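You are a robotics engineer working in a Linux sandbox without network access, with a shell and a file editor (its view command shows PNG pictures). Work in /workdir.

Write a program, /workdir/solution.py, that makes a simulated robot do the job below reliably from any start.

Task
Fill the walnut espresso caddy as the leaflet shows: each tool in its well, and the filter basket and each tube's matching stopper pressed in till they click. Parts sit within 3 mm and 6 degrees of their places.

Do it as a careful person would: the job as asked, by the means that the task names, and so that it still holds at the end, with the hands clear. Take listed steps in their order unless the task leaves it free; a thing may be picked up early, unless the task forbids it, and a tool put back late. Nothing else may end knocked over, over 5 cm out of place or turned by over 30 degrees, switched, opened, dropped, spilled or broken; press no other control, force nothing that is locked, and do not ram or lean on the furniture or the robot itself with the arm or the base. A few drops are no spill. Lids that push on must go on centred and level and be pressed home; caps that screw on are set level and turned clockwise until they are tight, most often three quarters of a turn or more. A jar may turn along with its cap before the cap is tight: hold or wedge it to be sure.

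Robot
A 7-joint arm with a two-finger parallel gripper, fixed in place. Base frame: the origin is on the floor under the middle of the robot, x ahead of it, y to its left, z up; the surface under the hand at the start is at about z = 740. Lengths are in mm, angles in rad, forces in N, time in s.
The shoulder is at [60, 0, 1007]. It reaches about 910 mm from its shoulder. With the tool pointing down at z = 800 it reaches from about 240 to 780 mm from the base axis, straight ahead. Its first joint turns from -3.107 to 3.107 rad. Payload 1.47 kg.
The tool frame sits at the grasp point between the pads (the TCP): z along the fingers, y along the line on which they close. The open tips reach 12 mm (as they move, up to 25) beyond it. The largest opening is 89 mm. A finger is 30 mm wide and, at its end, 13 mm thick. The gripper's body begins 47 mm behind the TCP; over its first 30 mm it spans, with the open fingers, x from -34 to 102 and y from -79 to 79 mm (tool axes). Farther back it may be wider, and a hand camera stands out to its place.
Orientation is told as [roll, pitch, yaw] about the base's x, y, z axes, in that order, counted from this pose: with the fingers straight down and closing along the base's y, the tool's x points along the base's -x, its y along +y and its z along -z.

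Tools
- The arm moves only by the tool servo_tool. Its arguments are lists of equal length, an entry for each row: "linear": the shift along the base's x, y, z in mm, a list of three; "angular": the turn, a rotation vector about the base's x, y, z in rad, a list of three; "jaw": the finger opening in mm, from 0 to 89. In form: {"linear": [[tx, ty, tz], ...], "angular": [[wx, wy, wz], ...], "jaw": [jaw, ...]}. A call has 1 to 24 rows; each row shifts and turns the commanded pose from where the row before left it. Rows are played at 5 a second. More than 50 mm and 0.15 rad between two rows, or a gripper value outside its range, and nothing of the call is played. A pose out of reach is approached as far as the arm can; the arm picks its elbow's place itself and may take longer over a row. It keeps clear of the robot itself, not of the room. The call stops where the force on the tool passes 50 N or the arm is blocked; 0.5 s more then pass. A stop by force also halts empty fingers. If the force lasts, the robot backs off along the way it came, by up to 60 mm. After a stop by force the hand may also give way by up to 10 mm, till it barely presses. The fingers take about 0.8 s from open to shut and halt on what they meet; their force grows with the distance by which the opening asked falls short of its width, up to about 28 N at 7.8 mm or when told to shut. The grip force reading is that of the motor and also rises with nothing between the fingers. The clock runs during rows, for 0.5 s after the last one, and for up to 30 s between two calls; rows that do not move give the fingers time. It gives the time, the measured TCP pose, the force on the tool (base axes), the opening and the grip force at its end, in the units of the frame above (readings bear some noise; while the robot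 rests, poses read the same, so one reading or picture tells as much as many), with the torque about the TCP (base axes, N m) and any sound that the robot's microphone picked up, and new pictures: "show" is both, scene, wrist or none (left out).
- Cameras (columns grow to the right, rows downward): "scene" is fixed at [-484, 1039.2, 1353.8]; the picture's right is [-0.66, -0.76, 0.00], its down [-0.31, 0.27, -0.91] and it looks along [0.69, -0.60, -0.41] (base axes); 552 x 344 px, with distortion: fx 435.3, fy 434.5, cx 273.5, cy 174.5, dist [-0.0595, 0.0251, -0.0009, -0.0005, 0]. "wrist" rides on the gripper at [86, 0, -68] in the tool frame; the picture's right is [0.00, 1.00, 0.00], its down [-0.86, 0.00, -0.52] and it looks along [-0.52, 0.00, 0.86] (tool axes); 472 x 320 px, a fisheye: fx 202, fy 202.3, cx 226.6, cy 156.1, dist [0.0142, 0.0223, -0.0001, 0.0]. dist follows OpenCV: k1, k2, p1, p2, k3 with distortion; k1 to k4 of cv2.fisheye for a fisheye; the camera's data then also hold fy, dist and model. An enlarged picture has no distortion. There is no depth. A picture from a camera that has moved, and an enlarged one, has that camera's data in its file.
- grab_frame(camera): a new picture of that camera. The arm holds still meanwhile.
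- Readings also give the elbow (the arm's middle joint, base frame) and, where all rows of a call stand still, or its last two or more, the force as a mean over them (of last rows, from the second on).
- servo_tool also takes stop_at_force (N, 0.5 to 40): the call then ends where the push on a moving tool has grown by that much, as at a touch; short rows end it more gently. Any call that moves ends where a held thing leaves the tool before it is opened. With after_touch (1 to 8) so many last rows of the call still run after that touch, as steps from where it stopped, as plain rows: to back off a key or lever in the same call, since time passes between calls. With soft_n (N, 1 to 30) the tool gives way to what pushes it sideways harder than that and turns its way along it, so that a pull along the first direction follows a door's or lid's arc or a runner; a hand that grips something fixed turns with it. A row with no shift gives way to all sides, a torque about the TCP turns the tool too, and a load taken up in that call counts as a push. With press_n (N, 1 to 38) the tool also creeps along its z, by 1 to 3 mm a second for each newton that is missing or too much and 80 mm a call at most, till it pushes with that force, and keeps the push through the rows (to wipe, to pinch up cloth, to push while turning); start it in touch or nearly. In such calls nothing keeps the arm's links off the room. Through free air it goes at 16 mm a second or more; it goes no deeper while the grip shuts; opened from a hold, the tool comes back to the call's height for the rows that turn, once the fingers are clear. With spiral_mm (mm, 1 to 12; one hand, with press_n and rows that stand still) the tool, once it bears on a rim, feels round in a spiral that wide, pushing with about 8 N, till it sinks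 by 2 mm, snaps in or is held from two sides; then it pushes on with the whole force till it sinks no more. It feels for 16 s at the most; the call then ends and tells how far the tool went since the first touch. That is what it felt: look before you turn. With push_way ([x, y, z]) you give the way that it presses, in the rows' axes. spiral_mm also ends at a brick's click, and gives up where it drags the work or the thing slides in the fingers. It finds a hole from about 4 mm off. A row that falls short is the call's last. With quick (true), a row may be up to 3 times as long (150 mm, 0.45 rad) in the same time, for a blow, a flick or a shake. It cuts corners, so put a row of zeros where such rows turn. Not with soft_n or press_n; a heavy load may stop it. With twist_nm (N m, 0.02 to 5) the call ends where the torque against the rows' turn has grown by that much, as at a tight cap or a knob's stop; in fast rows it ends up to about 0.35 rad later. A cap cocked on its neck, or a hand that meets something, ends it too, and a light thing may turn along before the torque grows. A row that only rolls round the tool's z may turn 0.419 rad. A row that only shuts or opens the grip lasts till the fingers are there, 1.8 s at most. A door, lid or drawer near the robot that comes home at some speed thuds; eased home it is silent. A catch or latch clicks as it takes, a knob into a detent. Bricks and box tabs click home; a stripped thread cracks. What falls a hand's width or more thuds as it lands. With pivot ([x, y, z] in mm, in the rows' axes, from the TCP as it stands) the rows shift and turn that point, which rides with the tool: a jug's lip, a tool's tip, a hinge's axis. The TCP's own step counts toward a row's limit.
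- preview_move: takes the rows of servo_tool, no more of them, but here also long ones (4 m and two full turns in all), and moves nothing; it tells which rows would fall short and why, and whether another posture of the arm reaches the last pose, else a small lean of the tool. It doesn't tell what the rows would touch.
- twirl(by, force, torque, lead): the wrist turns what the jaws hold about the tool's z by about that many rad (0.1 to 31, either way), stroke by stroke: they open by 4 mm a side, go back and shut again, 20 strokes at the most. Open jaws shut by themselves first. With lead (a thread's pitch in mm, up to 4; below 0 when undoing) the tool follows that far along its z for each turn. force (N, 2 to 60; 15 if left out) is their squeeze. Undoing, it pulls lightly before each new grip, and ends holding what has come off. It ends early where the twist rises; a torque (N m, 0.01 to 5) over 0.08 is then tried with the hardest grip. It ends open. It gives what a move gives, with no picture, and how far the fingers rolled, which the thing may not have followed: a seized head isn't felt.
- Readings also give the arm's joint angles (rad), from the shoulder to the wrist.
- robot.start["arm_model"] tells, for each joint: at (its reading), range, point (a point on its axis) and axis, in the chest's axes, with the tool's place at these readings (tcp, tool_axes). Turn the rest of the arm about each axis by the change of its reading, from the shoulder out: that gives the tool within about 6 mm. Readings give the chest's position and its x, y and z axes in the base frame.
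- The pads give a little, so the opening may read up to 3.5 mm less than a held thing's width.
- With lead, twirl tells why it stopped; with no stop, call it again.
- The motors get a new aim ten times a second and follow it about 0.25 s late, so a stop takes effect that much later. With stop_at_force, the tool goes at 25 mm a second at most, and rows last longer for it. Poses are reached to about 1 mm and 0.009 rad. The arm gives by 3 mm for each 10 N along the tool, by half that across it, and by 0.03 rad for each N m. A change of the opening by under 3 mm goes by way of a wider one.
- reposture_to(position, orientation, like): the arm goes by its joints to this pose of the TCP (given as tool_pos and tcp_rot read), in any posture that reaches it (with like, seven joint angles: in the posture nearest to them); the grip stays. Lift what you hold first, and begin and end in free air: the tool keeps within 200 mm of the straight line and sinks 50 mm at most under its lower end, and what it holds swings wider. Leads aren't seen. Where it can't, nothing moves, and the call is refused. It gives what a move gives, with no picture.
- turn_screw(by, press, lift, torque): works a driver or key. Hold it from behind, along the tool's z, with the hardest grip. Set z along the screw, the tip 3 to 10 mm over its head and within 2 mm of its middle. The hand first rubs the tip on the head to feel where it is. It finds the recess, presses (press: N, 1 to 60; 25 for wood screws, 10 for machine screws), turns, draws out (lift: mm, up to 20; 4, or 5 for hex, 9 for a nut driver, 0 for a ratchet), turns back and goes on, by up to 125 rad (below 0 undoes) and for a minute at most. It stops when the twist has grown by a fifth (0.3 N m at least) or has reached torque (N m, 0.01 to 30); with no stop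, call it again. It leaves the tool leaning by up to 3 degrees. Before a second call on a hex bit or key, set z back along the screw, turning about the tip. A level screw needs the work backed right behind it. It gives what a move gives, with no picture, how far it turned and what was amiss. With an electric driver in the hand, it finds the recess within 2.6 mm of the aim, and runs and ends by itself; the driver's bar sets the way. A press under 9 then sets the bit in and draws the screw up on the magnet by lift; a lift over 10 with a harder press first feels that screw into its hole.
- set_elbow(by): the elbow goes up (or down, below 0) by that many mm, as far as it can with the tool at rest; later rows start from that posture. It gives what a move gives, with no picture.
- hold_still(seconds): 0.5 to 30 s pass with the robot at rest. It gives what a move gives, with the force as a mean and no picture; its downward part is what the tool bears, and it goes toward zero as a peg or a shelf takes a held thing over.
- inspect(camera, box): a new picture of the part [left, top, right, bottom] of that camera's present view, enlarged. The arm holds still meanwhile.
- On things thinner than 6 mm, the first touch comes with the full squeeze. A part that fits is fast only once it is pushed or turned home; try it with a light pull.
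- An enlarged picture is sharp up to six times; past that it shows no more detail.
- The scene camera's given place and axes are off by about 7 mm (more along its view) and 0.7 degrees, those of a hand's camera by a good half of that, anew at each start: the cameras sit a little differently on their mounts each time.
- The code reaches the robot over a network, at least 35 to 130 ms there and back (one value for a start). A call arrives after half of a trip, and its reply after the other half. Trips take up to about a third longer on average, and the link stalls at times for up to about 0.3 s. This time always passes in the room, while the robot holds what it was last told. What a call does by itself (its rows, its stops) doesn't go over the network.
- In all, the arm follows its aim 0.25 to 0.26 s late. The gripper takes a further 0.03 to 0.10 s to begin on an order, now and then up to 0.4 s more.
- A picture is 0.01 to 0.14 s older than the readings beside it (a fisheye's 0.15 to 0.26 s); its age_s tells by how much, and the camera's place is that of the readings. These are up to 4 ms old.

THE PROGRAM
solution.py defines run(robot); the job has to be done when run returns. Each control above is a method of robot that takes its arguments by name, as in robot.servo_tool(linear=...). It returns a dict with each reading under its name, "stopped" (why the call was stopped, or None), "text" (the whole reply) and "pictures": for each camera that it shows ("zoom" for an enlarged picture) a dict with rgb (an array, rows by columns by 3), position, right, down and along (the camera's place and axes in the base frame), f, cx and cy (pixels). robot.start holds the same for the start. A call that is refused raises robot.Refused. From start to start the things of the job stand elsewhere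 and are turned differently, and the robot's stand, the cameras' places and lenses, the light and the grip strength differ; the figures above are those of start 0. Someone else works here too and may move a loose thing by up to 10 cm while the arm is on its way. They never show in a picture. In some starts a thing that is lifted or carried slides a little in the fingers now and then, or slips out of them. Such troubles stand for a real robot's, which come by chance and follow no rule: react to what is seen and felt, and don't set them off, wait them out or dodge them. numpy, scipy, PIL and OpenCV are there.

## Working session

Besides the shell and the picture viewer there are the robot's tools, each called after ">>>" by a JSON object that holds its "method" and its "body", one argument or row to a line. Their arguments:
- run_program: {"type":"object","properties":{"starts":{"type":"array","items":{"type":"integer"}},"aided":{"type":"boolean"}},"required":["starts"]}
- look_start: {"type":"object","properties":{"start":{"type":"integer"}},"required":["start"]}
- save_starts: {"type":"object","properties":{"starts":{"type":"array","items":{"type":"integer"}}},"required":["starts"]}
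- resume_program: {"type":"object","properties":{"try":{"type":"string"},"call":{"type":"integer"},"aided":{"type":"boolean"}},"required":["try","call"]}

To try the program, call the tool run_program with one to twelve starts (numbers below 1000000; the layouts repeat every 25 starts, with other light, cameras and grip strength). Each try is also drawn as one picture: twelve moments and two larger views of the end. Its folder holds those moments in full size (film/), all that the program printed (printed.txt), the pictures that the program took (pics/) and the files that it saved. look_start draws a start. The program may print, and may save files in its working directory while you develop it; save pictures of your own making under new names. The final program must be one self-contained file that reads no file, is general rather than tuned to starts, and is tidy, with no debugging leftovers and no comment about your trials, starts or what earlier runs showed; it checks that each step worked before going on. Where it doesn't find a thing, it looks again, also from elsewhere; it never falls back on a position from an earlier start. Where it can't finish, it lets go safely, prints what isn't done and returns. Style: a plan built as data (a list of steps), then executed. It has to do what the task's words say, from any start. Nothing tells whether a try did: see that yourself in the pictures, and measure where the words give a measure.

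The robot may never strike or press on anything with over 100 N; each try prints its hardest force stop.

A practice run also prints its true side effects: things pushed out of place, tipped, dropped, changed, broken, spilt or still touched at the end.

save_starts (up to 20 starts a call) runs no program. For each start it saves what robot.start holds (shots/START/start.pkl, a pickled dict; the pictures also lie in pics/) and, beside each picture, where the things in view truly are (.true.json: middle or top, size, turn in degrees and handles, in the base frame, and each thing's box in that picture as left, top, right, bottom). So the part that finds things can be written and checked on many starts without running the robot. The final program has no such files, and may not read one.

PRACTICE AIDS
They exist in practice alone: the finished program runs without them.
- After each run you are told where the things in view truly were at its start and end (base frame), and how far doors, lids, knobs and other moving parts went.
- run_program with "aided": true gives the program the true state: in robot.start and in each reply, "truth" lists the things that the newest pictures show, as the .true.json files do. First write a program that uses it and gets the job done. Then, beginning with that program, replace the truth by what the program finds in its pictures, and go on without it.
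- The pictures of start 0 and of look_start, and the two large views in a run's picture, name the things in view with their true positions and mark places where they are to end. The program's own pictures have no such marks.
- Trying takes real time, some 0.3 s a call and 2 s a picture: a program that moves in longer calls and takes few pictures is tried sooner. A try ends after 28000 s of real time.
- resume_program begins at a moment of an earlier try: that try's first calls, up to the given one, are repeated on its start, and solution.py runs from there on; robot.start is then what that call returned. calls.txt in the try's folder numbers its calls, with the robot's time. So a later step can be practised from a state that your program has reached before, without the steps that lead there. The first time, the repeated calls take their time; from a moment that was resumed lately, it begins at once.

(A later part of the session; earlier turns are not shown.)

```bash
cd /workdir; grep -A22 "SEATED leveller" runs/019_start316/trace.txt | cut -c1-150; echo; grep -A42 "SEATED leveller" runs/019_start323/trace.txt | cut -c1-150
```

```text
 672 1224 1885 SEATED leveller
 680 1232 1899   seek portafilter 2 [400.1  87.2 -28.5] t5.4 c0.59 e0.66 | next 68 c0.53 e0.46
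 680 1232 1904   plan b25 tilt 29 tight 0.8 [-73.8  -7.4  43.4]
 685 1250 1912   recheck portafilter 1 c0.62 e0.62 [ 0.4  0.3 -0.8] t0.1
 690 1260 1921    held c e0.71 dmid [ 0. -0.  0.] drot [-0.  0.  0.] w 22.7
 691 1264 1926    HEARD thud
 692 1265 1926    STOP reposture_to the held thing left the tool; the commanded pose is now the measured one
 692 1265 1926 TROUBLE the held thing left the tool; the commanded pose is now the measured one
 694 1267 1927   release [400.3  87.7 -26.9] t5.5
 702 1275 1941   seek portafilter 2 [439.8 163.6 -41. ] t3.9 c0.71 e0.45 | next 10 c0.54 e0.31
 710 1287 1956   seek portafilter 2 [443.8 172.1 -34.6] t18.3 c0.68 e0.37 | next 68 c0.63 e0.36
 710 1287 1960 TROUBLE the hand cannot get at it
 718 1301 1975   seek portafilter 2 [444.1 173.5 -34.3] t20.9 c0.71 e0.39 | next 251 c0.73 e0.47
 718 1301 1980 TROUBLE the hand cannot get at it
 718 1301 1980 CLEARED portafilter
 726 1315 1997   seek portafilter 2 [444.  172.7 -35.2] t21.1 c0.73 e0.40 | next 69 c0.64 e0.36
 726 1315 2003 TROUBLE the hand cannot get at it
 734 1331 2020   seek portafilter 2 [443.9 172.5 -34.7] t20.3 c0.72 e0.38 | next 68 c0.64 e0.34
 734 1331 2025 TROUBLE the hand cannot get at it
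 734 1331 2025 CLEARED portafilter
 742 1346 2041   seek portafilter 2 [443.8 173.1 -35.1] t20.4 c0.73 e0.38 | next 252 c0.64 e0.46
 742 1346 2047 TROUBLE the hand cannot get at it
 750 1362 2064   seek portafilter 2 [443.7 171.9 -34.8] t16.3 c0.62 e0.38 | next 252 c0.61 e0.46

 527  922 1454 SEATED leveller
 535  932 1478   seek portafilter 2 [335.4  72.  -30.3] t0.6 c0.57 e0.55 | next 69 c0.60 e0.38
 535  932 1489   plan b0 tilt 1 tight 0.3 [-68.   -0.   40.5]
 540  946 1498   recheck portafilter 1 c0.38 e0.45 [-0.5  0.5 -1.4] t2.2
 545  956 1511    held c e0.49 dmid [ 0.  0. -0.] drot [-0. -0. -0.] w 22.7
 550  965 1525    held c e0.47 dmid [ 0. -0.  0.] drot [-0.  0.  0.] w 22.7
 550  965 1526    caddy 1 [1.  0.4 0. ] yaw 1.15 sup 0.00 z 780.5
 554  977 1538    STOP servo_tool stopped in row 6: it sank and bears again, or is held from two sides; the commanded pose is now the measured o
 556  979 1540    SPIRAL
 556  979 1540    insert True [ 1.5 -1.4  3.7] tilt 0 F [-0.6 -0.4 -0.1]
 557  980 1541   release [118. -35. -10.] t0.0
 566  993 1556    caddy 2 [-1.4 -0.4  0. ] yaw -1.06 sup 0.61 z 780.5
 566  993 1559   recheck portafilter 2 c-0.00 e0.41 [ 2.4 -0.9  3.4] t5.6
 566  993 1571   seek portafilter 2 [123.4 -29.8  -2.3] t4.9 c-0.03 e0.53 | next 70 c-0.00 e0.36
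 566  993 1581   seek portafilter 2 [123.2 -30.9  -2.7] t3.7 c-0.04 e0.52 | next 70 c-0.03 e0.41
 574 1014 1611   seek portafilter 2 [123.3 -29.5  -1.6] t5.9 c-0.07 e0.52 | next 70 c-0.04 e0.35
 574 1014 1627   seek portafilter 2 [123.  -32.   -2.8] t3.0 c-0.05 e0.51 | next 69 c-0.04 e0.41
 582 1035 1654   seek portafilter 2 [123.3 -29.6  -1.6] t6.1 c0.00 e0.53 | next 70 c0.00 e0.36
 582 1035 1661   seek portafilter 2 [123.2 -30.5  -2.2] t5.1 c0.01 e0.53 | next 68 c0.00 e0.41
 618 1081 1712   recheck basket 12 c0.93 e0.48 [-0.2  0.7 -0.4] t4.3
 618 1081 1735   seek portafilter 12 [-111.  -126.5   -4.2] t176.1 c-0.01 e0.18 | next 10 c-0.02 e0.18
 618 1081 1751   seek portafilter 12 [122.7 -29.9  -2.5] t4.6 c0.04 e0.58 | next 68 c0.03 e0.42
 626 1110 1778   seek portafilter 2 [123.3 -29.7  -1.7] t5.9 c-0.06 e0.53 | next 70 c-0.04 e0.37
 626 1110 1784   seek portafilter 2 [123.2 -31.3  -2.6] t3.8 c0.00 e0.51 | next 71 c-0.00 e0.40
 634 1129 1805   seek portafilter 2 [123.2 -29.8  -1.4] t5.3 c-0.05 e0.51 | next 70 c-0.03 e0.36
 634 1129 1810   seek portafilter 2 [123.1 -31.8  -2.1] t3.2 c-0.02 e0.51 | next 71 c0.03 e0.41
 642 1148 1833   seek portafilter 2 [123.4 -29.7  -1.5] t5.9 c-0.01 e0.55 | next 70 c0.01 e0.35
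 642 1148 1839   seek portafilter 2 [123.  -30.9  -2.2] t4.9 c0.02 e0.54 | next 71 c0.02 e0.41
 650 1166 1861   seek portafilter 2 [123.2 -29.8  -2.1] t4.9 c-0.03 e0.53 | next 70 c-0.00 e0.36
 650 1166 1865   seek portafilter 2 [123.1 -30.5  -2. ] t4.5 c0.02 e0.51 | next 70 c0.02 e0.41
 658 1184 1885   seek portafilter 2 [123.5 -30.   -1.7] t5.0 c-0.06 e0.52 | next 70 c-0.04 e0.38
 658 1184 1889   seek portafilter 2 [123.2 -30.7  -2.3] t4.2 c0.02 e0.51 | next 70 c0.01 e0.42
 666 1204 1910   seek portafilter 2 [123.4 -29.4  -2.2] t5.8 c0.03 e0.52 | next 70 c0.02 e0.36
 666 1204 1916   seek portafilter 2 [123.4 -30.6  -2.7] t4.3 c-0.02 e0.52 | next 71 c-0.02 e0.40
 674 1226 1935    caddy 2 [-0.1 -0.   0. ] yaw -0.03 sup 0.57 z 780.5
 674 1226 1936   recheck portafilter 2 c0.03 e0.26 [ 2.1 -0.7 -0.1] t3.9
 674 1226 1942   seek portafilter 2 [123.3 -29.6  -2. ] t5.6 c-0.03 e0.51 | next 70 c-0.01 e0.35
 674 1226 1946   seek portafilter 2 [123.1 -30.6  -3.1] t3.4 c0.02 e0.52 | next 71 c0.07 e0.41
 682 1248 1965   seek portafilter 2 [123.5 -29.6  -1.4] t5.9 c-0.04 e0.52 | next 70 c-0.03 e0.35
 682 1248 1969   seek portafilter 2 [123.4 -32.1  -2.6] t3.2 c-0.01 e0.51 | next 71 c0.00 e0.40
 690 1267 1987   seek portafilter 2 [123.3 -29.4  -1.6] t5.9 c-0.04 e0.52 | next 70 c-0.02 e0.37
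 690 1267 1992   seek portafilter 2 [123.2 -30.1  -1.9] t5.1 c0.02 e0.50 | next 71 c0.02 e0.42
 726 1314 2038   recheck basket 12 c0.89 e0.45 [-0.7 -0.4  0.4] t3.3
```

```bash
cd /workdir; ls; wc -l src/*; cat src/d_caddy.py
```

```text
TR.pkl
build.py
data.py
dev.py
dev2.py
e1.py
e2.py
e2r.py
e3.py
e3r.py
e4r.py
g1.py
g2.pkl
g2.py
g3.py
g4.py
g5.py
k1.py
k10.py
k2.py
k3.py
k4.py
k5.py
k6.py
k7.py
k8.py
k9.py
m1.py
m2.py
m3.py
m4.py
m5.py
m6.py
m7.py
m8.py
m9.py
mont.py
n1.py
n10.py
n11.py
n12.py
n13.py
n2.py
n3.py
n4.py
n5.py
n6.py
n7.py
n8.py
n9.py
o1.py
o2.py
o3.py
o4.py
o5.py
o6.py
o7.py
o8.py
o9.py
ov.py
p1.py
p2.py
par.sh
pics
q1.py
q1a.py
q2.py
q3.py
q4.py
q5.py
q6.py
q7.py
replay.py
runs
shots
show.py
sol.py
solution.py
src
start0
sub.py
t1.py
t10.py
t11.py
t12.py
t2.py
t3.py
t4.py
t5.py
t6.py
t7.py
t8.py
t9.py
tr.py
tr.txt
tr2.py
v
xlib.py
   87 src/a_base.py
   75 src/b_model.py
  134 src/c_view.py
   73 src/d_caddy.py
  165 src/e_shape.py
  112 src/f_colour.py
  166 src/g_fit.py
  152 src/h_arm.py
   78 src/i_room.py
  179 src/j_parts.py
  449 src/k_job.py
   25 src/l_plan.py
 1695 total
# ---------------------------------------------------------------------------------------------------- finding the caddy

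def plane_grid(frame, half_x, half_y, pitch):
    x, y = np.meshgrid(np.arange(-half_x, half_x + 1, pitch), np.arange(-half_y, half_y + 1, pitch))
    return apply(frame, np.stack([x, y, 0 * x], -1))


def detail(picture):
    """A picture's fine detail, mostly that of hue, on which shadows and glare have little effect."""
    picture = np.log(picture + 20)
    picture -= cv2.GaussianBlur(picture, (0, 0), 3)
    return np.tanh((picture - 0.8 * picture.mean(-1, keepdims=True)) / 0.05)


def draw_caddy(half, pitch):
    """A picture of the caddy's top face with some of the board round it."""
    drawing = np.full((2 * half[1] + pitch, 2 * half[0] + pitch, 3), (175, 145, 100), np.float32)
    middle = half + pitch // 2
    cv2.rectangle(drawing, tuple(middle - CADDY_HALF), tuple(middle + CADDY_HALF), (90, 66, 58), -1)
    for x, y, r, _ in WELLS.values():
        cv2.circle(drawing, tuple(middle + (x, y)), round(r), (50, 35, 25) if r > 20 else (20, 20, 20), -1)
        if r > 20:
            cv2.circle(drawing, tuple(middle + (x, y)), round(r - 3), (105, 70, 45), -1)
    for place, colour in DOTS.items():
        cv2.circle(drawing, tuple(middle + place), DOT_RADIUS, colour, -1)
    return cv2.resize(drawing, None, fx=1 / pitch, fy=1 / pitch, interpolation=cv2.INTER_AREA)


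def spot_caddy(view):
    """The caddy's rough pose in a wide view, by matching a drawing of its top face."""
    pitch, half, best = 4, np.add(CADDY_HALF, 12), (-np.inf, None)
    drawing = detail(draw_caddy(half, pitch))
    picture = np.where(view.free[..., None], view.smooth, np.float32(100))
    for yaw in np.arange(0, 2 * np.pi, np.radians(3)):
        grid = plane_grid(pose((*view.eye[:2], CADDY_HEIGHT), UP * yaw), 640, 640, pitch)
        match = cv2.matchTemplate(detail(view.sample(picture, grid, 100)), drawing, cv2.TM_CCORR)
        _, quality, _, (column, row) = cv2.minMaxLoc(match)
        if quality > best[0]:
            best = (quality, pose(grid[row + half[1] // pitch, column + half[0] // pitch], UP * yaw))
    return best[1]


def fit_caddy(views, caddy, reaches, hidden, calibrate=False):
    """Fits the caddy's edges, and with calibrate also its height and the camera's mount.

    Gives the pose and the edges' support, which is None if too little of the caddy is in view.
    """
    outline, directions = caddy_outline()
    camera, support = views[0].camera, None
    for reach in reaches:
        rows = []
        for view in views:
            points, tangents = apply(caddy, outline), directions @ caddy[:3, :3].T
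            keep = view.shows(points, 8) & ~hidden(view.eye, points)
            if keep.sum() < 40:
                continue
            points = points[keep]
            normals, offsets, strength, pixel = view.edge_profiles(points, tangents[keep], reach)
            axes = view.pose[:3, :3]
            jacobian = np.c_[normals, np.cross(points - caddy[:3, 3], normals)[:, 2],
                             -normals @ axes, -np.cross(points - view.eye, normals) @ axes]
            rows.append((jacobian, *edge_peaks(offsets, strength), np.full(len(points), pixel)))
        if not rows:
            return caddy, None
        fixed = 1.0 if calibrate else 1e12
        stiffness = np.r_[0.01, 0.01, fixed, 100, [0.1 * fixed] * 3, [1e4 * fixed] * 3]
        step, explained = solve_edges(*map(np.concatenate, zip(*rows)), reach / 5, stiffness)
        caddy = shifted(turned(caddy, UP * step[3], caddy[:3, 3]), step[:3])
        camera.mount = camera.mount @ pose(step[4:7], step[7:])
        support = float(explained.mean())
    return caddy, support
```

```bash
cd /workdir; cat src/k_job.py
```

```text
# ---------------------------------------------------------------------------------------------------- the job

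FREE_HEIGHT = BOARD_TOP + 125  # over the caddy's top: the empty hand passes here over any part, seen or not
VIEW_TURNS = euler("zyz", list(product(range(0, 360, 45), (0, 12, 24, 36, 48), range(0, 360, 30))))


class Job:
    """What is known of the scene, and the steps of the work."""

    def __init__(self, robot):
        self.arm = Arm(robot)
        self.shoulder = self.arm.chain.shoulder
        self.caddy = self.ahead(0)
        self.scenery, self.loose, self.seated, self.clicked = [], {}, set(), set()
        self.held = self.hold = self.origin = None
        self.caddy_views = []
        self.survey_shifts = cycle((0, 50, -50))

    # ------------------------------------------------------------------------------------------------ getting about

    def ahead(self, bearing):
        """A frame on the table at an easy reach."""
        return pose((*self.shoulder[:2], CADDY_HEIGHT), UP * (bearing - np.pi / 2)) @ pose((0, 420, 0))

    def known(self, without=None):
        """The poses of the parts in the scene, leaving out the named one and what sits in it."""
        seats = {name: PARTS[name].seat(self.caddy) for name in self.seated}
        return {name: T for name, T in {**self.loose, **seats}.items()
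                if name != without and not (PARTS[name].carrier == without and PARTS[name].sits(self.caddy, T))}

    def relief(self, without=None, leeway=0):
        """All that is in the hand's way. With leeway, it may brush that far into the leaflet or the cloth."""
        slabs = [post(*self.shoulder[:2], 90, self.shoulder[2] - 20)]
        slabs += [apply(T, slab) for name, T in self.known(without).items() for slab in PARTS[name].shape.slabs]
        slabs += [apply(T, slab + np.clip(slab.mean(0) - slab, -leeway, leeway))
                  for shape, T in self.scenery for slab in shape.slabs]
        return Relief(self.caddy, slabs)

    def planner(self, name, leeway=0):
        return Planner(PARTS[name], self.arm.chain, self.caddy, self.relief(name, leeway))

    def moving_points(self):
        """Points of the hand and of what it holds, in the tool's frame."""
        load = [apply(inverse(self.hold), PARTS[self.held].shape.points)] if self.held else []
        return np.vstack([hand_points(self.arm.opening), *load])

    def travel(self, goal):
        """Goes to a pose from above, crossing at the lowest height that is clear."""
        arm, relief, points = self.arm, self.relief(), self.moving_points()
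        floor = self.caddy[2, 3] + (TABLE_TOP if self.held else FREE_HEIGHT)
        height, lack = min(arm.aim[2, 3], goal[2, 3]), 0
        for _ in range(25):
            height += lack + 2 * (lack > 0)
            ends = lifted(np.array([arm.aim, goal]), height)
            joints, awkward = arm.chain.solve(ends)
            path = arm.chain.forward(np.linspace(*joints, 40))[0]
            lack = max(18 - relief.gaps(path, points, [-1]).min(), floor - apply(path, points)[..., 2].min())
            if lack <= 0:
                break
        if lack > 0 or not np.isfinite(awkward[1]):
            raise Trouble("there is no clear way there")
        if height > arm.aim[2, 3]:
            arm.move(ends[0], 15)
        arm.swing(ends[1], joints[1])
        if height > goal[2, 3]:
            among_things = apply(goal, points)[:, 2].min() < self.caddy[2, 3] + FREE_HEIGHT
            arm.move(goal, 15, **{"stop_at_force": 8} if among_things else {})
        if np.linalg.norm(difference(arm.tool, goal)[0]) > 5:
            raise Trouble("the arm fell short")

    def face(self, target, wish, distance, relief, sideways=(0, 0, 0), apart_from=None):
        """Brings the camera to see the target from about the wished direction, with the hand over all parts."""
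        directions, turns = VIEW_TURNS[:, :, 2], VIEW_TURNS @ DOWNWARD @ euler("y", 17)
        tools = poses(target + distance * directions - turns @ self.arm.camera.mount[:3, 3], turns)
        points = self.moving_points()
        extra = np.maximum(self.caddy[2, 3] + FREE_HEIGHT + 8 - apply(tools, points)[..., 2].min(1), 0) / directions[:, 2]
        tools = shifted(tools, extra[:, None] * directions)
        joints, cost = self.arm.chain.solve(tools)
        cost += 12 * (1 - directions @ unit(wish)) + 2 * (1 + turns[:, 2, 2]) - 2 * turns[:, :, 0] @ sideways
        cost += extra / 60 + 0.1 * abs(joints - self.arm.joints).sum(1)
        cost += 3 * (relief.gaps(poses(target, VIEW_TURNS), np.outer(range(15, 130, 5), UP), [1])[0] < 0)
        if apart_from is not None:
            cost += 60 * np.maximum(directions @ unit(apart_from - target) - 0.78, 0)
        cost[relief.gaps(tools, points, [-1])[0] < 25] = np.inf
        for _ in range(3 if np.isfinite(cost).any() else 0):
            with suppress(Trouble):
                return self.travel(tools[cost.argmin()])
            cost += 20 * (np.linalg.norm(joints - joints[cost.argmin()], axis=1) < 1)
        raise Trouble("the place cannot be brought into view")

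    # ------------------------------------------------------------------------------------------------ looking

    def look(self, target, radius):
        """A view of the scene, in which a held part is masked."""
        view = self.arm.look(target, radius)
        if self.held:
            view.mask(apply(view.tool @ inverse(self.hold), PARTS[self.held].shape.hull))
        return view

    def view_caddy(self, guess):
        """Spots the caddy somewhere about a guessed pose, and gives four closer views of it."""
        self.caddy = guess
        for distance, radius in ((430, 750), (350, 330)):
            self.face(self.caddy[:3, 3], UP, distance, self.relief(), self.caddy[:3, 1])
            self.caddy = spot_caddy(self.look(self.caddy[:3, 3], radius))
        middle, axes, relief, views = self.caddy[:3, 3], self.caddy[:3, :3], self.relief(), []
        for wish, sideways in (((-4, -1), (1, 0)), ((4, -1), (-1, 0)), ((4, 2), (0.6, 0.8)), ((-4, 4), (-0.6, 0.8))):
            self.face(middle, axes @ (*wish, 10), 300, relief, axes[:, :2] @ sideways)
            views.append(self.look(middle, 165))
        return views

    def find_caddy(self):
        """Finds the caddy, and calibrates the camera on it."""
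        camera, mount, before = self.arm.camera, self.arm.camera.mount, self.caddy
        for guess in (before, *map(self.ahead, (-0.6, 0.6, 0, -1.2, 1.2))):
            with suppress(Trouble):
                views = self.view_caddy(guess)
                caddy, support = fit_caddy(views, self.caddy, (12, 8, 5, 3, 2, 1.5, 1.5), self.relief().hides, True)
                if support and support > 0.3:
                    self.caddy, self.caddy_views = caddy, views
                    camera.white = board_colour(views, caddy)
                    return
            camera.mount = mount
        self.caddy = before
        raise Trouble("the caddy is not in sight")

    def refit_caddy(self, views):
        """Follows the caddy's small shifts, as far as the views show it, and finds it anew after a large one."""
        caddy, support = fit_caddy(views, self.caddy, (4, 2.5, 1.5, 1.2), self.relief().hides)
        if support is not None and support < FAINT:
            self.find_caddy()
            raise Trouble("the caddy had to be found anew")
        self.caddy = caddy

    def evidence(self, views, explained=()):
        """What the views show, leaving out the named parts."""
        scenery = [apply(T, shape.hull) for shape, T in self.scenery]
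        evidence, known = Evidence(views, self.caddy, [caddy_block(self.caddy), *scenery]), self.known()
        evidence.explain([apply(known[name], PARTS[name].shape.hull) for name in explained])
        return evidence

    def seek(self, name, evidence, region, places, seeds, hints=()):
        """Sightings of a part, best first, without those that lie within another part."""
        part = PARTS[name]
        others = [(PARTS[other].shape, T) for other, T in self.known(name).items() if other != part.carrier]
        found = search(evidence, part.shape, region, places, seeds, hints, self.relief(name).hides)
        return [sighting for sighting in found
                if not any(shape.contains(T, apply(sighting.pose, part.shape.middle)) for shape, T in others)]

    def recheck(self, name, evidence):
        """The sighting of a part at its known pose."""
        return judge(evidence, PARTS[name].shape, self.known()[name], (3, 2, 1.5), self.relief(name).hides)

    def survey(self):
        """Looks over the whole board and the table round it, and finds every part that is not seated or held."""
        relief, views = self.relief(), []
        columns = np.linspace(-410, 320, 6) + next(self.survey_shifts)
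        for x, y in [*product(columns, [-25]), *product(columns[::-1], [175])]:
            target = apply(self.caddy, (x, y, BOARD_TOP))
            with suppress(Trouble):
                self.face(target, self.caddy[:3, :3] @ (-x / 3000, -0.12, 1), 330, relief)
                views.append(self.look(target, 200))
        if self.caddy_views:
            self.caddy = fit_caddy(self.caddy_views + views, self.caddy, (3, 2, 1.5, 1.2), relief.hides, True)[0]
            self.caddy_views = []
        self.scenery = self.scenery or find_scenery(views, self.caddy)
        evidence = self.evidence(views)
        self.loose = {name: T for name, T in self.loose.items() if self.recheck(name, evidence).merit > SURE}
        evidence = self.evidence(views, self.known())
        evidence.explain([caddy_block(self.caddy)])
        for places in (3, 6):
            doubtful = {}
            for name in [name for name in SEARCH_ORDER if name not in self.known() and name != self.held]:
                found = self.seek(name, evidence, ((-560, 480), (-150, 400)), places, 3)
                if found and found[0].merit > SURE + 0.1:
                    self.loose[name] = steadied(PARTS[name].shape, found[0].pose)
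                    evidence.explain([apply(found[0].pose, PARTS[name].shape.hull)])
                else:
                    doubtful[name] = distinct(PARTS[name].shape, [s.pose for s in found if s.merit > LIKELY], 40)
            for name, candidates in doubtful.items():
                any(self.track(name, T) for T in candidates[:3])
            evidence = self.evidence(views, self.known())

    def view_twice(self, target, radius, relief):
        """The close and the wide views of a place from two sides."""
        across, close, wide = unit(np.cross(UP, target - self.shoulder)), [], []
        across *= np.sign(np.dot(across, self.arm.tool[:3, 3] - target) + 1e-6)
        for side in (1, -1):
            self.face(target, UP + 0.45 * side * across, 220, relief, apart_from=close[0].eye if close else None)
            close.append(self.look(target, radius))
            wide.append(self.look(target, 200))
        return close, wide

    def track(self, name, T):
        """Looks for a part at or near T and notes its pose. Gives the close and the wide views, if it is seen."""
        part, shape = PARTS[name], PARTS[name].shape
        self.loose[name] = T
        for _ in range(3):
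            middle = apply(T, shape.middle)
            try:
                close, wide = self.view_twice(middle, shape.reach + 25, self.relief(name))
            except Trouble:
                break
            if part.sits(self.caddy, T):
                self.refit_caddy(wide)
                sighting = self.recheck(name, self.evidence(close))
                if part.seen_seated(self.caddy, sighting):
                    self.loose[name] = sighting.pose
                    return close, wide
            x, y, _ = apply(inverse(self.caddy) @ T, shape.patch)
            found = self.seek(name, self.evidence(close), ((x - 30, x + 30), (y - 30, y + 30)), 2, 4, [T])
            if not found or found[0].merit < SURE:
                evidence = self.evidence(wide, self.known(name))
                found = self.seek(name, evidence, ((x - 140, x + 140), (y - 140, y + 140)), 3, 3)
            elif np.linalg.norm(apply(found[0].pose, shape.middle) - middle) < 18:
                self.loose[name] = steadied(shape, found[0].pose)
                return close, wide
            if not found or found[0].merit < LIKELY:
                break
            T = self.loose[name] = found[0].pose
        del self.loose[name]
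        return None

    def locate(self, name):
        """Finds a part where it was, else by a new survey or in its seat. Gives the close and the wide views, if seen."""
        for where in ("as known", "anywhere", "in its seat", "anywhere"):
            if where == "anywhere":
                self.survey()
            T = PARTS[name].seat(self.caddy) if where == "in its seat" else self.loose.get(name)
            views = T is not None and self.track(name, T)
            if views:
                return views
        return None

    def watch(self, views, without):
        """Follows up the loose parts that the views no longer show where they were."""
        evidence = self.evidence(views)
        for name, T in list(self.loose.items()):
            in_view = all(view.shows(apply(T, PARTS[name].shape.hull), 8).mean() > 0.8 for view in views)
            if name != without and in_view and self.recheck(name, evidence).merit < LIKELY and not self.track(name, T):
                return self.survey()

    # ------------------------------------------------------------------------------------------------ handling

    def gripping(self):
        return abs(self.arm.opening - PARTS[self.held].width) < 4

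    def check_hold(self, radius=0):
        """Measures how the part sits in the fingers. Gives the view, with the part masked."""
        part = PARTS[self.held]
        middle = apply(self.arm.tool @ inverse(self.hold), part.shape.middle)
        view = self.arm.look(middle, max(part.shape.reach + 20, radius))
        if not self.gripping():
            raise Trouble("it slipped out of the fingers")
        T, support = fit_held(view, part, self.hold, self.relief().hides)
        if support < FAINT:
            raise Trouble("it is not seen between the fingers")
        self.hold = inverse(T) @ view.tool
        view.mask(apply(T, part.shape.hull))
        return view

    def last_look(self, name, relief):
        """Checks from just over a part that it has not moved. Gives the view in a list, unless the part is hidden."""
        shape, T = PARTS[name].shape, self.loose[name]
        middle = apply(T, shape.middle)
        view, points = self.look(middle, shape.reach + 25), apply(T, shape.points)
        if np.mean(view.shows(points) & ~relief.hides(view.eye, points)) < 0.5:
            return []
        sighting = self.recheck(name, self.evidence([view]))
        aside = np.cross(apply(sighting.pose, shape.middle) - middle, unit(middle - view.eye))
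        if sighting.merit < LIKELY or np.linalg.norm(aside) > 2.5:
            raise Trouble("it is no longer where it was")
        return [view]

    def pick(self, name, views, troubles):
        """Grips a part and lifts it. After troubles it tries other ways."""
        part, shape, arm, T = PARTS[name], PARTS[name].shape, self.arm, self.loose[name]
        planner = self.planner(name, 5 * troubles)
        hold, tool = planner.pick(T, troubles)
        height = apply(T, shape.hull)[:, 2].max() + 30 - apply(tool, hand_points(part.width))[:, 2].min()
        arm.grip(part.taking[0])
        self.travel(shifted(tool, height * unit(UP - tool[2, 1] * tool[:3, 1])))
        views = views + self.last_look(name, planner.relief)
        exact = steadied(shape, fit_edges(views, shape, T, (2, 1.5), planner.relief.hides)[0])
        tool = exact @ inverse(T) @ tool
        arm.slide(tool, 2.5, stop_at_force=5)
        if np.linalg.norm(difference(arm.tool, tool)[0]) > 3.5:
            raise Trouble("the fingers met something on their way")
        arm.grip(0)
        if abs(arm.opening - part.width) > 3:
            raise Trouble("the fingers did not shut on it")
        shift, turn = difference(np.eye(4), inverse(tool) @ arm.tool)
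        missed = pose(shift * (1, 0, 1), turn * (0, 1, 0))  # the pads centre the part and square it up
        self.held, self.hold, self.origin = name, hold @ missed, tool @ inverse(hold)
        del self.loose[name]
        arm.move(shifted(arm.aim, UP * 30), 6)
        self.check_hold()

    def put(self, seat=True):
        """Takes the held part to its seat, or to a free place if this hold does not allow that, and lets it go."""
        part = PARTS[self.held]
        for _ in range(4):
            planned = self.hold
            _, tool, final = self.planner(self.held).destination(planned[None], np.zeros(1), seat)
            place = inverse(self.caddy) @ shifted(tool @ inverse(planned), -UP * part.spare * final)
            self.travel(shifted(tool, UP * (part.entry * final + 22)))
            view = self.check_hold(80 * final)
            if gap(part.shape, inverse(planned), inverse(self.hold)) > 4:
                continue
            if not final:
                return self.set_down(self.caddy @ place)
            self.refit_caddy([view])
            if self.insert(shifted(self.caddy @ place @ self.hold, UP * part.spare)):
                return self.release(self.caddy @ place)
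        raise Trouble("it does not go into its place")

    def set_down(self, T):
        """Lowers the held part to the pose T, or on till it touches, and lets it go."""
        for height, step in ((6, 2), (-8, 0.6), (-40, 1.3)):
            if not self.arm.slide(shifted(T @ self.hold, UP * height), step, stop_at_force=2.5):
                break
        self.release(T)

    def insert(self, goal):
        """Lowers the held part into its hole, feeling for the way if it is caught. Tells whether it went in."""
        arm, entry = self.arm, PARTS[self.held].entry

        def short():
            return arm.tool[2, 3] - goal[2, 3]

        arm.sounds = ""
        arm.move(shifted(goal, UP * (entry + 5)), 4, stop_at_force=5)
        for beyond, force in ((4, 5), (16, 7)):
            if not arm.slide(shifted(goal, -UP * beyond), 1, stop_at_force=force) and short() < 3:
                break
        if short() >= 3 and self.gripping():
            arm.feel_in(8)
        self.listen(self.held)
        return short() < 0.45 * entry or self.held in self.clicked or not self.gripping()

    def listen(self, name):
        if "snap" in self.arm.sounds:
            self.clicked.add(name)
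        self.arm.sounds = ""

    def release(self, T):
        self.arm.grip(PARTS[self.held].leaving[1])
        self.loose[self.held], self.held = T, None

    def let_go(self):
        """After trouble: frees the fingers. What they still hold is set down at a free place or where it came from."""
        arm = self.arm
        arm.rest()
        if self.held and self.gripping():
            places = [self.origin]
            with suppress(Trouble):
                tool = self.planner(self.held).destination(self.hold[None], np.zeros(1), seat=False)[1]
                places.insert(0, tool @ inverse(self.hold))
            for T in places:
                with suppress(Trouble):
                    self.travel(shifted(T @ self.hold, UP * 35))
                    return self.set_down(T)
        if self.held:
            below = resting(PARTS[self.held].shape, self.caddy, (arm.tool @ inverse(self.hold))[None])[0]
            (self.set_down if self.gripping() else self.release)(below)
        elif arm.jaw == 0:
            arm.grip(arm.opening + 11)

    def clear_beside(self, name):
        """Sets aside the loose part that is nearest to the named one, if it is near enough to be in the hand's way."""
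        distances = {other: np.linalg.norm((T - self.loose[name])[:2, 3]) for other, T in self.loose.items() if other != name}
        nearest = min(distances, key=distances.get, default=None)
        views = nearest and distances[nearest] < 130 and self.track(nearest, self.loose[nearest])
        if views:
            self.pick(nearest, views[0], 0)
            self.put(seat=False)

    # ------------------------------------------------------------------------------------------------ the steps

    def seat(self, name):
        """Moves a part till it is seen in its seat."""
        part, troubles, blocked = PARTS[name], 0, False
        if part.carrier and part.carrier not in self.seated:
            raise Trouble(f"the {part.carrier} is not in place")
        for _ in range(14):
            try:
                if blocked and troubles % 2 and name in self.loose:
                    self.clear_beside(name)
                views, blocked = self.locate(name), False
                if not views or troubles > 7:
                    break
                close, wide = views
                if part.sits(self.caddy, self.loose[name]):
                    del self.loose[name]
                    self.seated.add(name)
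                    return
                self.clicked.discard(name)
                self.watch(wide, name)
                if name in self.loose:
                    self.pick(name, close, troubles)
                    self.put()
            except Trouble as trouble:
                print(f"{name}: {trouble}")
                troubles, blocked = troubles + 1, isinstance(trouble, Blocked)
                self.let_go()
        raise Trouble("it could not be seated" if name in self.loose else "it is not to be seen")

    def press(self, name):
        """Presses a seated part with the finger tips till it clicks."""
        arm, part = self.arm, PARTS[name]
        if name not in self.seated:
            raise Trouble("it is not in its seat")
        for force in (20, 26, 32):
            self.listen(name)
            if name in self.clicked:
                return
            tool = self.planner(name).thumb(part.seat(self.caddy))
            arm.grip(part.thumb)
            self.travel(tool)
            arm.slide(shifted(tool, -UP * (7 + force * GIVE[2])), 0.8, stop_at_force=force)
            arm.move(shifted(tool, UP * 15), 5)
        self.listen(name)
        if name not in self.clicked:
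            raise Trouble("it did not click")

    def review(self):
        """Looks the caddy over, and forgets the seat of any part that is not seen in it."""
        relief, views = self.relief(), []
        for x, side in ((-85, -1), (-85, 1), (80, -1), (80, 1)):
            target = apply(self.caddy, (x, 0, 15))
            self.face(target, self.caddy[:3, :3] @ (0.4 * side, -0.15, 1), 260, relief)
            views.append(self.look(target, 115))
        self.refit_caddy(views)
        evidence = self.evidence(views)
        for name in sorted(self.seated):
            if not PARTS[name].seen_seated(self.caddy, self.recheck(name, evidence)):
                self.loose[name] = PARTS[name].seat(self.caddy)
                self.seated.remove(name)

    def withdraw(self):
        self.let_go()
        self.arm.grip(JAW_OPEN if self.arm.tool[2, 3] > self.caddy[2, 3] + FREE_HEIGHT else self.arm.jaw)
        self.face(self.caddy[:3, 3], UP, 380, self.relief())

    def is_done(self, step):
        action, *name = step
        return action in ("seat", "press") and name[0] in self.seated and (action == "seat" or name[0] in self.clicked)
```

```bash
cd /workdir; cat src/a_base.py src/b_model.py src/j_parts.py src/l_plan.py
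```

```text
"""Fill the walnut espresso caddy as its leaflet shows.

The hand camera is calibrated on the caddy, the parts are found by their colours and outlines, and each step of
PLAN is then carried out: look closely, grip, check the grip, carry, seat by feel, and check the result.
Lengths are in mm, angles in rad, forces in N. Poses are 4 x 4 matrices in the base frame.
"""
from contextlib import suppress
from dataclasses import dataclass
from itertools import cycle, product

import cv2
import numpy as np
from scipy.spatial.transform import Rotation

# ---------------------------------------------------------------------------------------------------- geometry

UP = np.array([0.0, 0.0, 1.0])


def unit(v):
    v = np.asarray(v, float)
    return v / (np.linalg.norm(v, axis=-1, keepdims=True) + 1e-12)


def pose(position=(0, 0, 0), turn=(0, 0, 0)):
    """A pose from a position and a rotation vector or matrix."""
    turn = np.asarray(turn, float)
    T = np.eye(4)
    T[:3, :3] = turn if turn.ndim == 2 else Rotation.from_rotvec(turn).as_matrix()
    T[:3, 3] = position
    return T


def poses(positions, turns):
    """A stack of poses from positions and a stack of rotation matrices."""
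    stack = np.tile(np.eye(4), (len(turns), 1, 1))
    stack[:, :3, :3], stack[:, :3, 3] = turns, positions
    return stack


def inverse(T):
    return np.linalg.inv(T)


def apply(T, points):
    """The points, given in the frame T (or in each of a stack of frames), in the parent frame."""
    points = np.asarray(points, float)
    if T.ndim == 2:
        return points @ T[:3, :3].T + T[:3, 3]
    return points @ T[:, :3, :3].swapaxes(1, 2) + T[:, None, :3, 3]


def shifted(T, by):
    moved = T.copy()
    moved[..., :3, 3] += by
    return moved


def turned(T, by, about):
    """T turned by a rotation vector about a point."""
    return pose(about, by) @ shifted(T, -np.asarray(about, float))


def lifted(T, height):
    """T, or each of a stack of poses, raised to at least that height."""
    return shifted(T, np.maximum(height - T[..., 2, 3], 0)[..., None] * UP)


def euler(order, angles):
    """Rotation matrices from angles in degrees, about fixed axes."""
    return Rotation.from_euler(order, angles, degrees=True).as_matrix()


def difference(A, B):
    """The shift and the rotation vector that lead from A to B."""
    return B[:3, 3] - A[:3, 3], Rotation.from_matrix(B[:3, :3] @ A[:3, :3].T).as_rotvec()


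def angle(a, b):
    return float(np.arccos(np.clip(np.dot(unit(a), unit(b)), -1, 1)))


def ring(radius, height, count):
    t = (np.arange(count) + 0.5) * 2 * np.pi / count
    return np.c_[radius * np.cos(t), radius * np.sin(t), np.full(count, float(height))]


# ---------------------------------------------------------------------------------------------------- the hand

def mirrored(x, y, z):
    return [(x, y, z), (x, (-y[1], -y[0]), z)]


# Boxes (x range, y range, z range) in the tool frame: knuckles, body, plug, camera with its stalk, wrist.
HAND_BOXES = mirrored((-8, 8), (45, 81), (-92, -42)) + [
    ((-30, 30), (-48, 48), (-80, -47)), ((-38, 38), (-48, 48), (-150, -80)), ((-55, -30), (-18, 18), (-124, -80)),
    ((74, 104), (-16, 16), (-92, -58)), ((35, 80), (-8, 8), (-125, -80)), ((-48, 48), (-48, 48), (-290, -150))]


def fingertip(opening):
    """How far the finger tips reach beyond the TCP."""
    return -30 + np.sqrt(55 ** 2 - (opening / 2 - 9) ** 2)


def finger_boxes(opening):
    half, tip = opening / 2, fingertip(opening)
    return (mirrored((-15.5, 15.5), (half, half + 7), (tip - 38, tip))
            + mirrored((-10, 10), (half + 7, half + 13), (tip - 38, tip - 4))
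            + mirrored((-15.5, 15.5), (half + 1, half + 20), (tip - 52, tip - 36))
            + mirrored((-15.5, 15.5), (half + 1, half + 35), (tip - 70, tip - 48)))


def box_corners(box, margin=0.0):
    return np.array(np.meshgrid(*[(low - margin, high + margin) for low, high in box])).reshape(3, -1).T


# ---------------------------------------------------------------------------------------------------- the caddy

# The caddy's frame lies in the middle of its top face: x along it, y toward the row of tubes.
CADDY_HALF = (162, 76)
BOARD_MIDDLE, BOARD_HALF = (0, 62), (380, 160)
BOARD_TOP, TABLE_TOP, TABLE_FRONT = -29.6, -41.6, -135
WELLS = {  # x, y, radius and depth
    "red tube": (-135, 45, 13.1, 24), "teal tube": (-95, 45, 13.1, 24), "yellow tube": (-55, 45, 13.1, 24),
    "brush": (-17, 40, 7.6, 24), "cup": (29, 40, 27.2, 20), "inner glass": (85, 40, 21.7, 16),
    "outer glass": (134, 40, 21.7, 16), "tamper": (-124, -35, 26.2, 12), "leveller": (-56, -35, 29.2, 12),
    "portafilter": (118, -35, 31.2, 10)}
DOTS = {(-135, 20): (165, 60, 60), (-95, 20): (70, 135, 130), (-55, 20): (215, 170, 70)}
DOT_RADIUS = 6
CADDY_HEIGHT = 782


def caddy_outline():
    """Points and tangents along the edges of the caddy's top face."""
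    circles = [well[:3] for well in WELLS.values()] + [(x, y, DOT_RADIUS) for x, y in DOTS]
    rims = [ring(r, 0, int(16 + r)) for _, _, r in circles]
    points = [rim + (x, y, 0) for rim, (x, y, _) in zip(rims, circles)]
    tangents = [unit(np.cross(UP, rim)) for rim in rims]
    for side in (-1, 1):
        for along, count in ((0, 40), (1, 20)):
            edge = np.zeros((count, 3))
            edge[:, along] = np.linspace(-1, 1, count) * (CADDY_HALF[along] - 15)
            edge[:, 1 - along] = side * CADDY_HALF[1 - along]
            points.append(edge)
            tangents.append(np.tile(np.eye(3)[along], (count, 1)))
    return np.vstack(points), np.vstack(tangents)


def caddy_block(caddy):
    return apply(caddy, box_corners([(-half, half) for half in CADDY_HALF] + [(BOARD_TOP, 0)]))


def ground(caddy, points):
    """The height of the well, the caddy, the board or the table under the points."""
    flat = (points[..., :2] - caddy[:2, 3]) @ caddy[:2, :2]
    on_board, on_caddy = (abs(flat - BOARD_MIDDLE) < BOARD_HALF).all(-1), (abs(flat) < CADDY_HALF).all(-1)
    wells, height = np.array(list(WELLS.values())), np.where(on_board, BOARD_TOP, TABLE_TOP)
    in_well = np.square(flat[on_caddy][:, None] - wells[:, :2]).sum(-1) < np.square(wells[:, 2] + 2)
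    height[on_caddy] = -(in_well * wells[:, 3]).max(1)
    return caddy[2, 3] + height


# ---------------------------------------------------------------------------------------------------- handling the parts

@dataclass(frozen=True)
class Part:
    """A part of the job: how it is gripped and where it belongs."""
    kind: str
    width: float  # between the pads
    band: tuple  # the stretch of its axis on which the pads may bear
    aims: tuple  # places on that axis to grip at
    well: str
    foot: float  # the seated foot's height over the caddy's top
    entry: float  # how deep the fingers take the foot in
    carrier: str = ""  # the part that it clicks into
    spare: float = 0  # how far short of its seat the fingers let it go
    thumb: float = 0  # the opening with which the finger tips press it home

    @property
    def shape(self):
        return SHAPES[self.kind]

    @property
    def taking(self):
        """The openings from and to which the fingers move to take the part."""
        return self.width + 11, self.width

    @property
    def leaving(self):
        return self.width, self.width + 8

    def seat(self, caddy):
        return caddy @ pose((*WELLS[self.well][:2], self.foot))

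    def sits(self, caddy, T):
        """Whether the pose T is in the seat; a part that clicks in may still lack its last push."""
        local = inverse(self.seat(caddy)) @ T
        off = apply(local, self.shape.middle) - self.shape.middle
        axes = [2] if self.shape.round else [0, 2]
        square = (local[axes, axes] > np.cos([0.1, 0.15][:len(axes)])).all()
        return square and np.hypot(*off[:2]) < 3 and -3 < off[2] < (4.5 if self.carrier else 2.8)

    def seen_seated(self, caddy, sighting):
        """Whether a sighting shows the part in its seat, where much of its colour may be covered."""
        return sighting.edges > 0.3 and sighting.colour > -0.75 and self.sits(caddy, sighting.pose)


PARTS = {
    **{f"{colour} tube": Part(f"{colour} tube", 25, (4, 83), (62, 44), f"{colour} tube", -24, 24) for colour in COLOURS},
    **{f"{colour} stopper": Part(f"{colour} stopper", 27, (9, 20), (16, 13.5, 20, 0), f"{colour} tube", 52, 7,
                                 f"{colour} tube", 2, 5)
       for colour in COLOURS},
    "brush": Part("brush", 14, (4, 69), (66, 53), "brush", -24, 24),
    "cup": Part("cup", 53, (3, 57), (48, 36), "cup", -20, 20),
    "inner glass": Part("glass", 42, (3, 55), (46, 34), "inner glass", -16, 16),
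    "outer glass": Part("glass", 42, (3, 55), (46, 34), "outer glass", -16, 16),
    "tamper": Part("tamper", 33.5, (57, 65), (61, 45), "tamper", -12, 12),
    "leveller": Part("leveller", 56.5, (4, 33), (28, 18), "leveller", -12, 12),
    "portafilter": Part("portafilter", 22.5, (56, 134), (68, 82), "portafilter", -10, 10),
    "basket": Part("basket", 59, (25, 26), (25.5,), "portafilter", -3, 16, "portafilter", 9, 46),
}
SEARCH_ORDER = ("leveller", "cup", *(f"{colour} {kind}" for kind in ("tube", "stopper") for colour in COLOURS),
                "portafilter", "tamper", "basket", "inner glass", "outer glass", "brush")
PITCHES = np.unique(np.outer((-1, 1), (0, 10, 20, 30, 40, 45, 50, 55, 60, 75, 90, 105, 120, 135, 150, 165, 180)))
DEPTHS = (12, 9.5, 7.5, 5, 2.5, 0.5, -1.5, -4, -9)  # how far the finger tips pass the place aimed at
FOREARM = np.vstack([ring(55, -15, 12), ring(30, -50, 8), ring(0, -58, 1)])
SPINS = poses(0, euler("z", np.arange(0, 360, 15)[:, None]))


def possible_holds(part, more_aims=()):
    """The tool's poses in the part's frame at which the pads get a good bite, and the cost of each."""
    shape, tip, found = part.shape, fingertip(part.width), []
    band, hand = np.outer(np.linspace(*part.band, 100), UP), hand_points(part.width + 5)
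    rolls = [0] if shape.round else [0, -20, 20, 180, 160, 200]
    for pitch, aim, depth, roll in product(PITCHES, (*part.aims, *more_aims), DEPTHS, rolls):
        hold = pose(UP * aim, euler("yz", (pitch, roll)) @ DOWNWARD) @ pose(UP * (depth - tip))
        x, _, z = apply(inverse(hold), band).T
        bite = np.minimum(15 - abs(x), np.minimum(tip - z, z - tip + 36)).max()
        hold = shape.bodies[-1].frame @ hold
        if bite > min(4, part.width / 5) and not any(body.holds(apply(hold, hand), -1.5).any() for body in shape.bodies):
            shallow = max(30 - (tip - z[abs(x) < 15]).max(), 0) / 25
            foot_out_of_sight = max(-inverse(hold)[0, 3], 0) / 80
            found.append((hold, 6 / min(bite, 11) + shallow + foot_out_of_sight))
    return map(np.array, zip(*found))


def levelled(shape, T):
    """A round part's pose, spun so that its y is level."""
    if not shape.round or abs(T[2, 2]) > 0.9995:
        return T
    return T @ pose(turn=UP * np.arctan2(T[2, 1], T[2, 0]))


class Planner:
    """Chooses how to hold a part and where to take it: to its seat, or else to a better place for a new grip."""

    def __init__(self, part, chain, caddy, relief):
        self.part, self.shape, self.chain, self.caddy, self.relief = part, part.shape, chain, caddy, relief

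    def options(self, T, holds, costs, openings, most_tilt=1.1):
        """For each hold: its cost with that of having the hand on the part at T, and the best pose for that."""
        tools = levelled(self.shape, T) @ (SPINS if self.shape.round else SPINS[:1]) @ holds[:, None]
        tilt, slant = np.arccos(np.clip(-tools[..., 2, 2], -1, 1)), tools[..., 2, 1]
        total = np.where((tilt < most_tilt) & (abs(slant) < 0.45), 3 * (tilt / most_tilt) ** 2 + 4 * slant ** 2, np.inf)
        total += costs[:, None]
        hand = hand_points(*openings)
        for measure in (lambda some: self.relief.tightness(some, hand), self.strain):
            live = np.isfinite(total) & (total < total.min() + 8)
            total[~live] = np.inf
            if live.any():
                total[live] += measure(tools[live])
        return total.min(1), tools[np.arange(len(holds)), total.argmin(1)]

    def strain(self, tools):
        """The cost to the arm of being at these poses, and of rising from them."""
        joints, awkward = self.chain.solve(tools)
        gaps = np.min([self.relief.gaps(frames, FOREARM, [3])[0] for frames in self.chain.forearm(joints)], axis=0)
        return np.where(gaps > 8, awkward + 0.2 * self.chain.solve(shifted(tools, 150 * UP))[1], np.inf)

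    def seats(self):
        yield shifted(self.part.seat(self.caddy), UP * self.part.spare), 0

    def standing_places(self):
        """Upright poses on the board, each with the cost of the risk that a slender part topples."""
        wobble = max(self.shape.height / self.shape.radius - 8, 0)
        turns = [0] if self.shape.round else np.arange(8) * np.pi / 4
        radius = (self.shape.radius if self.shape.round else self.shape.reach) + 12
        for spot, turn in product(self.relief.free_spots(self.chain.shoulder, radius, 4), turns):
            yield self.set_down(spot, pose(turn=UP * turn)[:3, :3]), wobble

    def lying_places(self):
        """Poses on its side, on the board or just over it, each with the cost of standing it up from there."""
        holds, costs = possible_holds(self.part)
        costs[abs(holds[:, 2, 2] + 0.66) > 0.2] = np.inf
        standing = [self.options(T, holds, costs, self.part.leaving)[0] for T, _ in self.standing_places()]
        costs = np.min(standing, axis=0, initial=np.inf)
        for spot in self.relief.free_spots(self.chain.shoulder, self.shape.reach + 12, 3) if self.shape.round else ():
            for heading in range(0, 360, 45):
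                T = self.set_down(spot, euler("yz", (90, heading)))
                onward = self.options(T, holds, costs, self.part.taking)[0].min()
                yield from ((T, onward), (shifted(T, UP * 12), onward + 3))

    def set_down(self, spot, turn):
        return resting(self.shape, self.caddy, poses(spot - turn @ self.shape.middle, turn[None]))[0]

    def destination(self, holds, costs, seat=True):
        """The index of the best hold, the tool's pose when the part is put down, and whether that is in its seat."""
        best = (np.inf, None, None, False)
        stages = (0, self.seats, 0.4), (6, self.standing_places, 1.1), (9, self.seats, 1.1), (11, self.lying_places, 1.1)
        for detour, places, most_tilt in stages:
            final = places == self.seats
            if best[0] < costs.min() + 1.5 * detour or (final and not seat):
                continue
            for T, onward in places():
                total, tools = self.options(T, holds, costs + detour + onward, self.part.leaving, most_tilt)
                if total.min() < best[0]:
                    best = (total.min(), total.argmin(), tools[total.argmin()], final)
        if best[1] is None:
            raise Blocked("there is no place to take it to")
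        return best[1:]

    def pick(self, T, shake):
        """The best hold on the part at T and the tool's pose for it. Shake adds chance, for a try in another way."""
        random = np.random.default_rng(shake)
        holds, costs = possible_holds(self.part, random.uniform(*self.part.band, min(shake, 2)))
        costs += shake * random.random(len(costs))
        costs, tools = self.options(T, holds, costs, self.part.taking)
        if not np.isfinite(costs).any():
            raise Blocked("the hand cannot get at it")
        index = self.destination(holds, costs)[0]
        return holds[index], tools[index]

    def thumb(self, T):
        """The tool's pose with the finger tips 5 mm over the top of the part at T."""
        hold = pose(UP * (self.shape.height + 5 + fingertip(self.part.thumb)), DOWNWARD)
        costs, tools = self.options(T, hold[None], np.zeros(1), [self.part.thumb])
        if not np.isfinite(costs[0]):
            raise Blocked("the hand cannot get at it")
        return tools[0]


# ---------------------------------------------------------------------------------------------------- the plan

FILLING = [
    *[("seat", f"{colour} tube") for colour in COLOURS],
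    *[(action, f"{colour} stopper") for colour in COLOURS for action in ("seat", "press")],
    *[("seat", name) for name in ("brush", "cup", "inner glass", "outer glass", "tamper", "leveller", "portafilter")],
    ("seat", "basket"), ("press", "basket"),
]
# The second pass only repeats what the review found wanting.
PLAN = [("find_caddy",), ("survey",), *FILLING, ("review",), *FILLING, ("withdraw",)]


def run(robot):
    job = Job(robot)
    for step in PLAN:
        if job.is_done(step):
            continue
        try:
            getattr(job, step[0])(*step[1:])
        except Trouble as trouble:
            print(f"{' '.join(step)}: {trouble}")
            if step[0] == "find_caddy":
                break
    left = [" ".join(step) for step in FILLING if not job.is_done(step)]
    print(f"Not done: {', '.join(left)}." if left else "The caddy is filled.")
```

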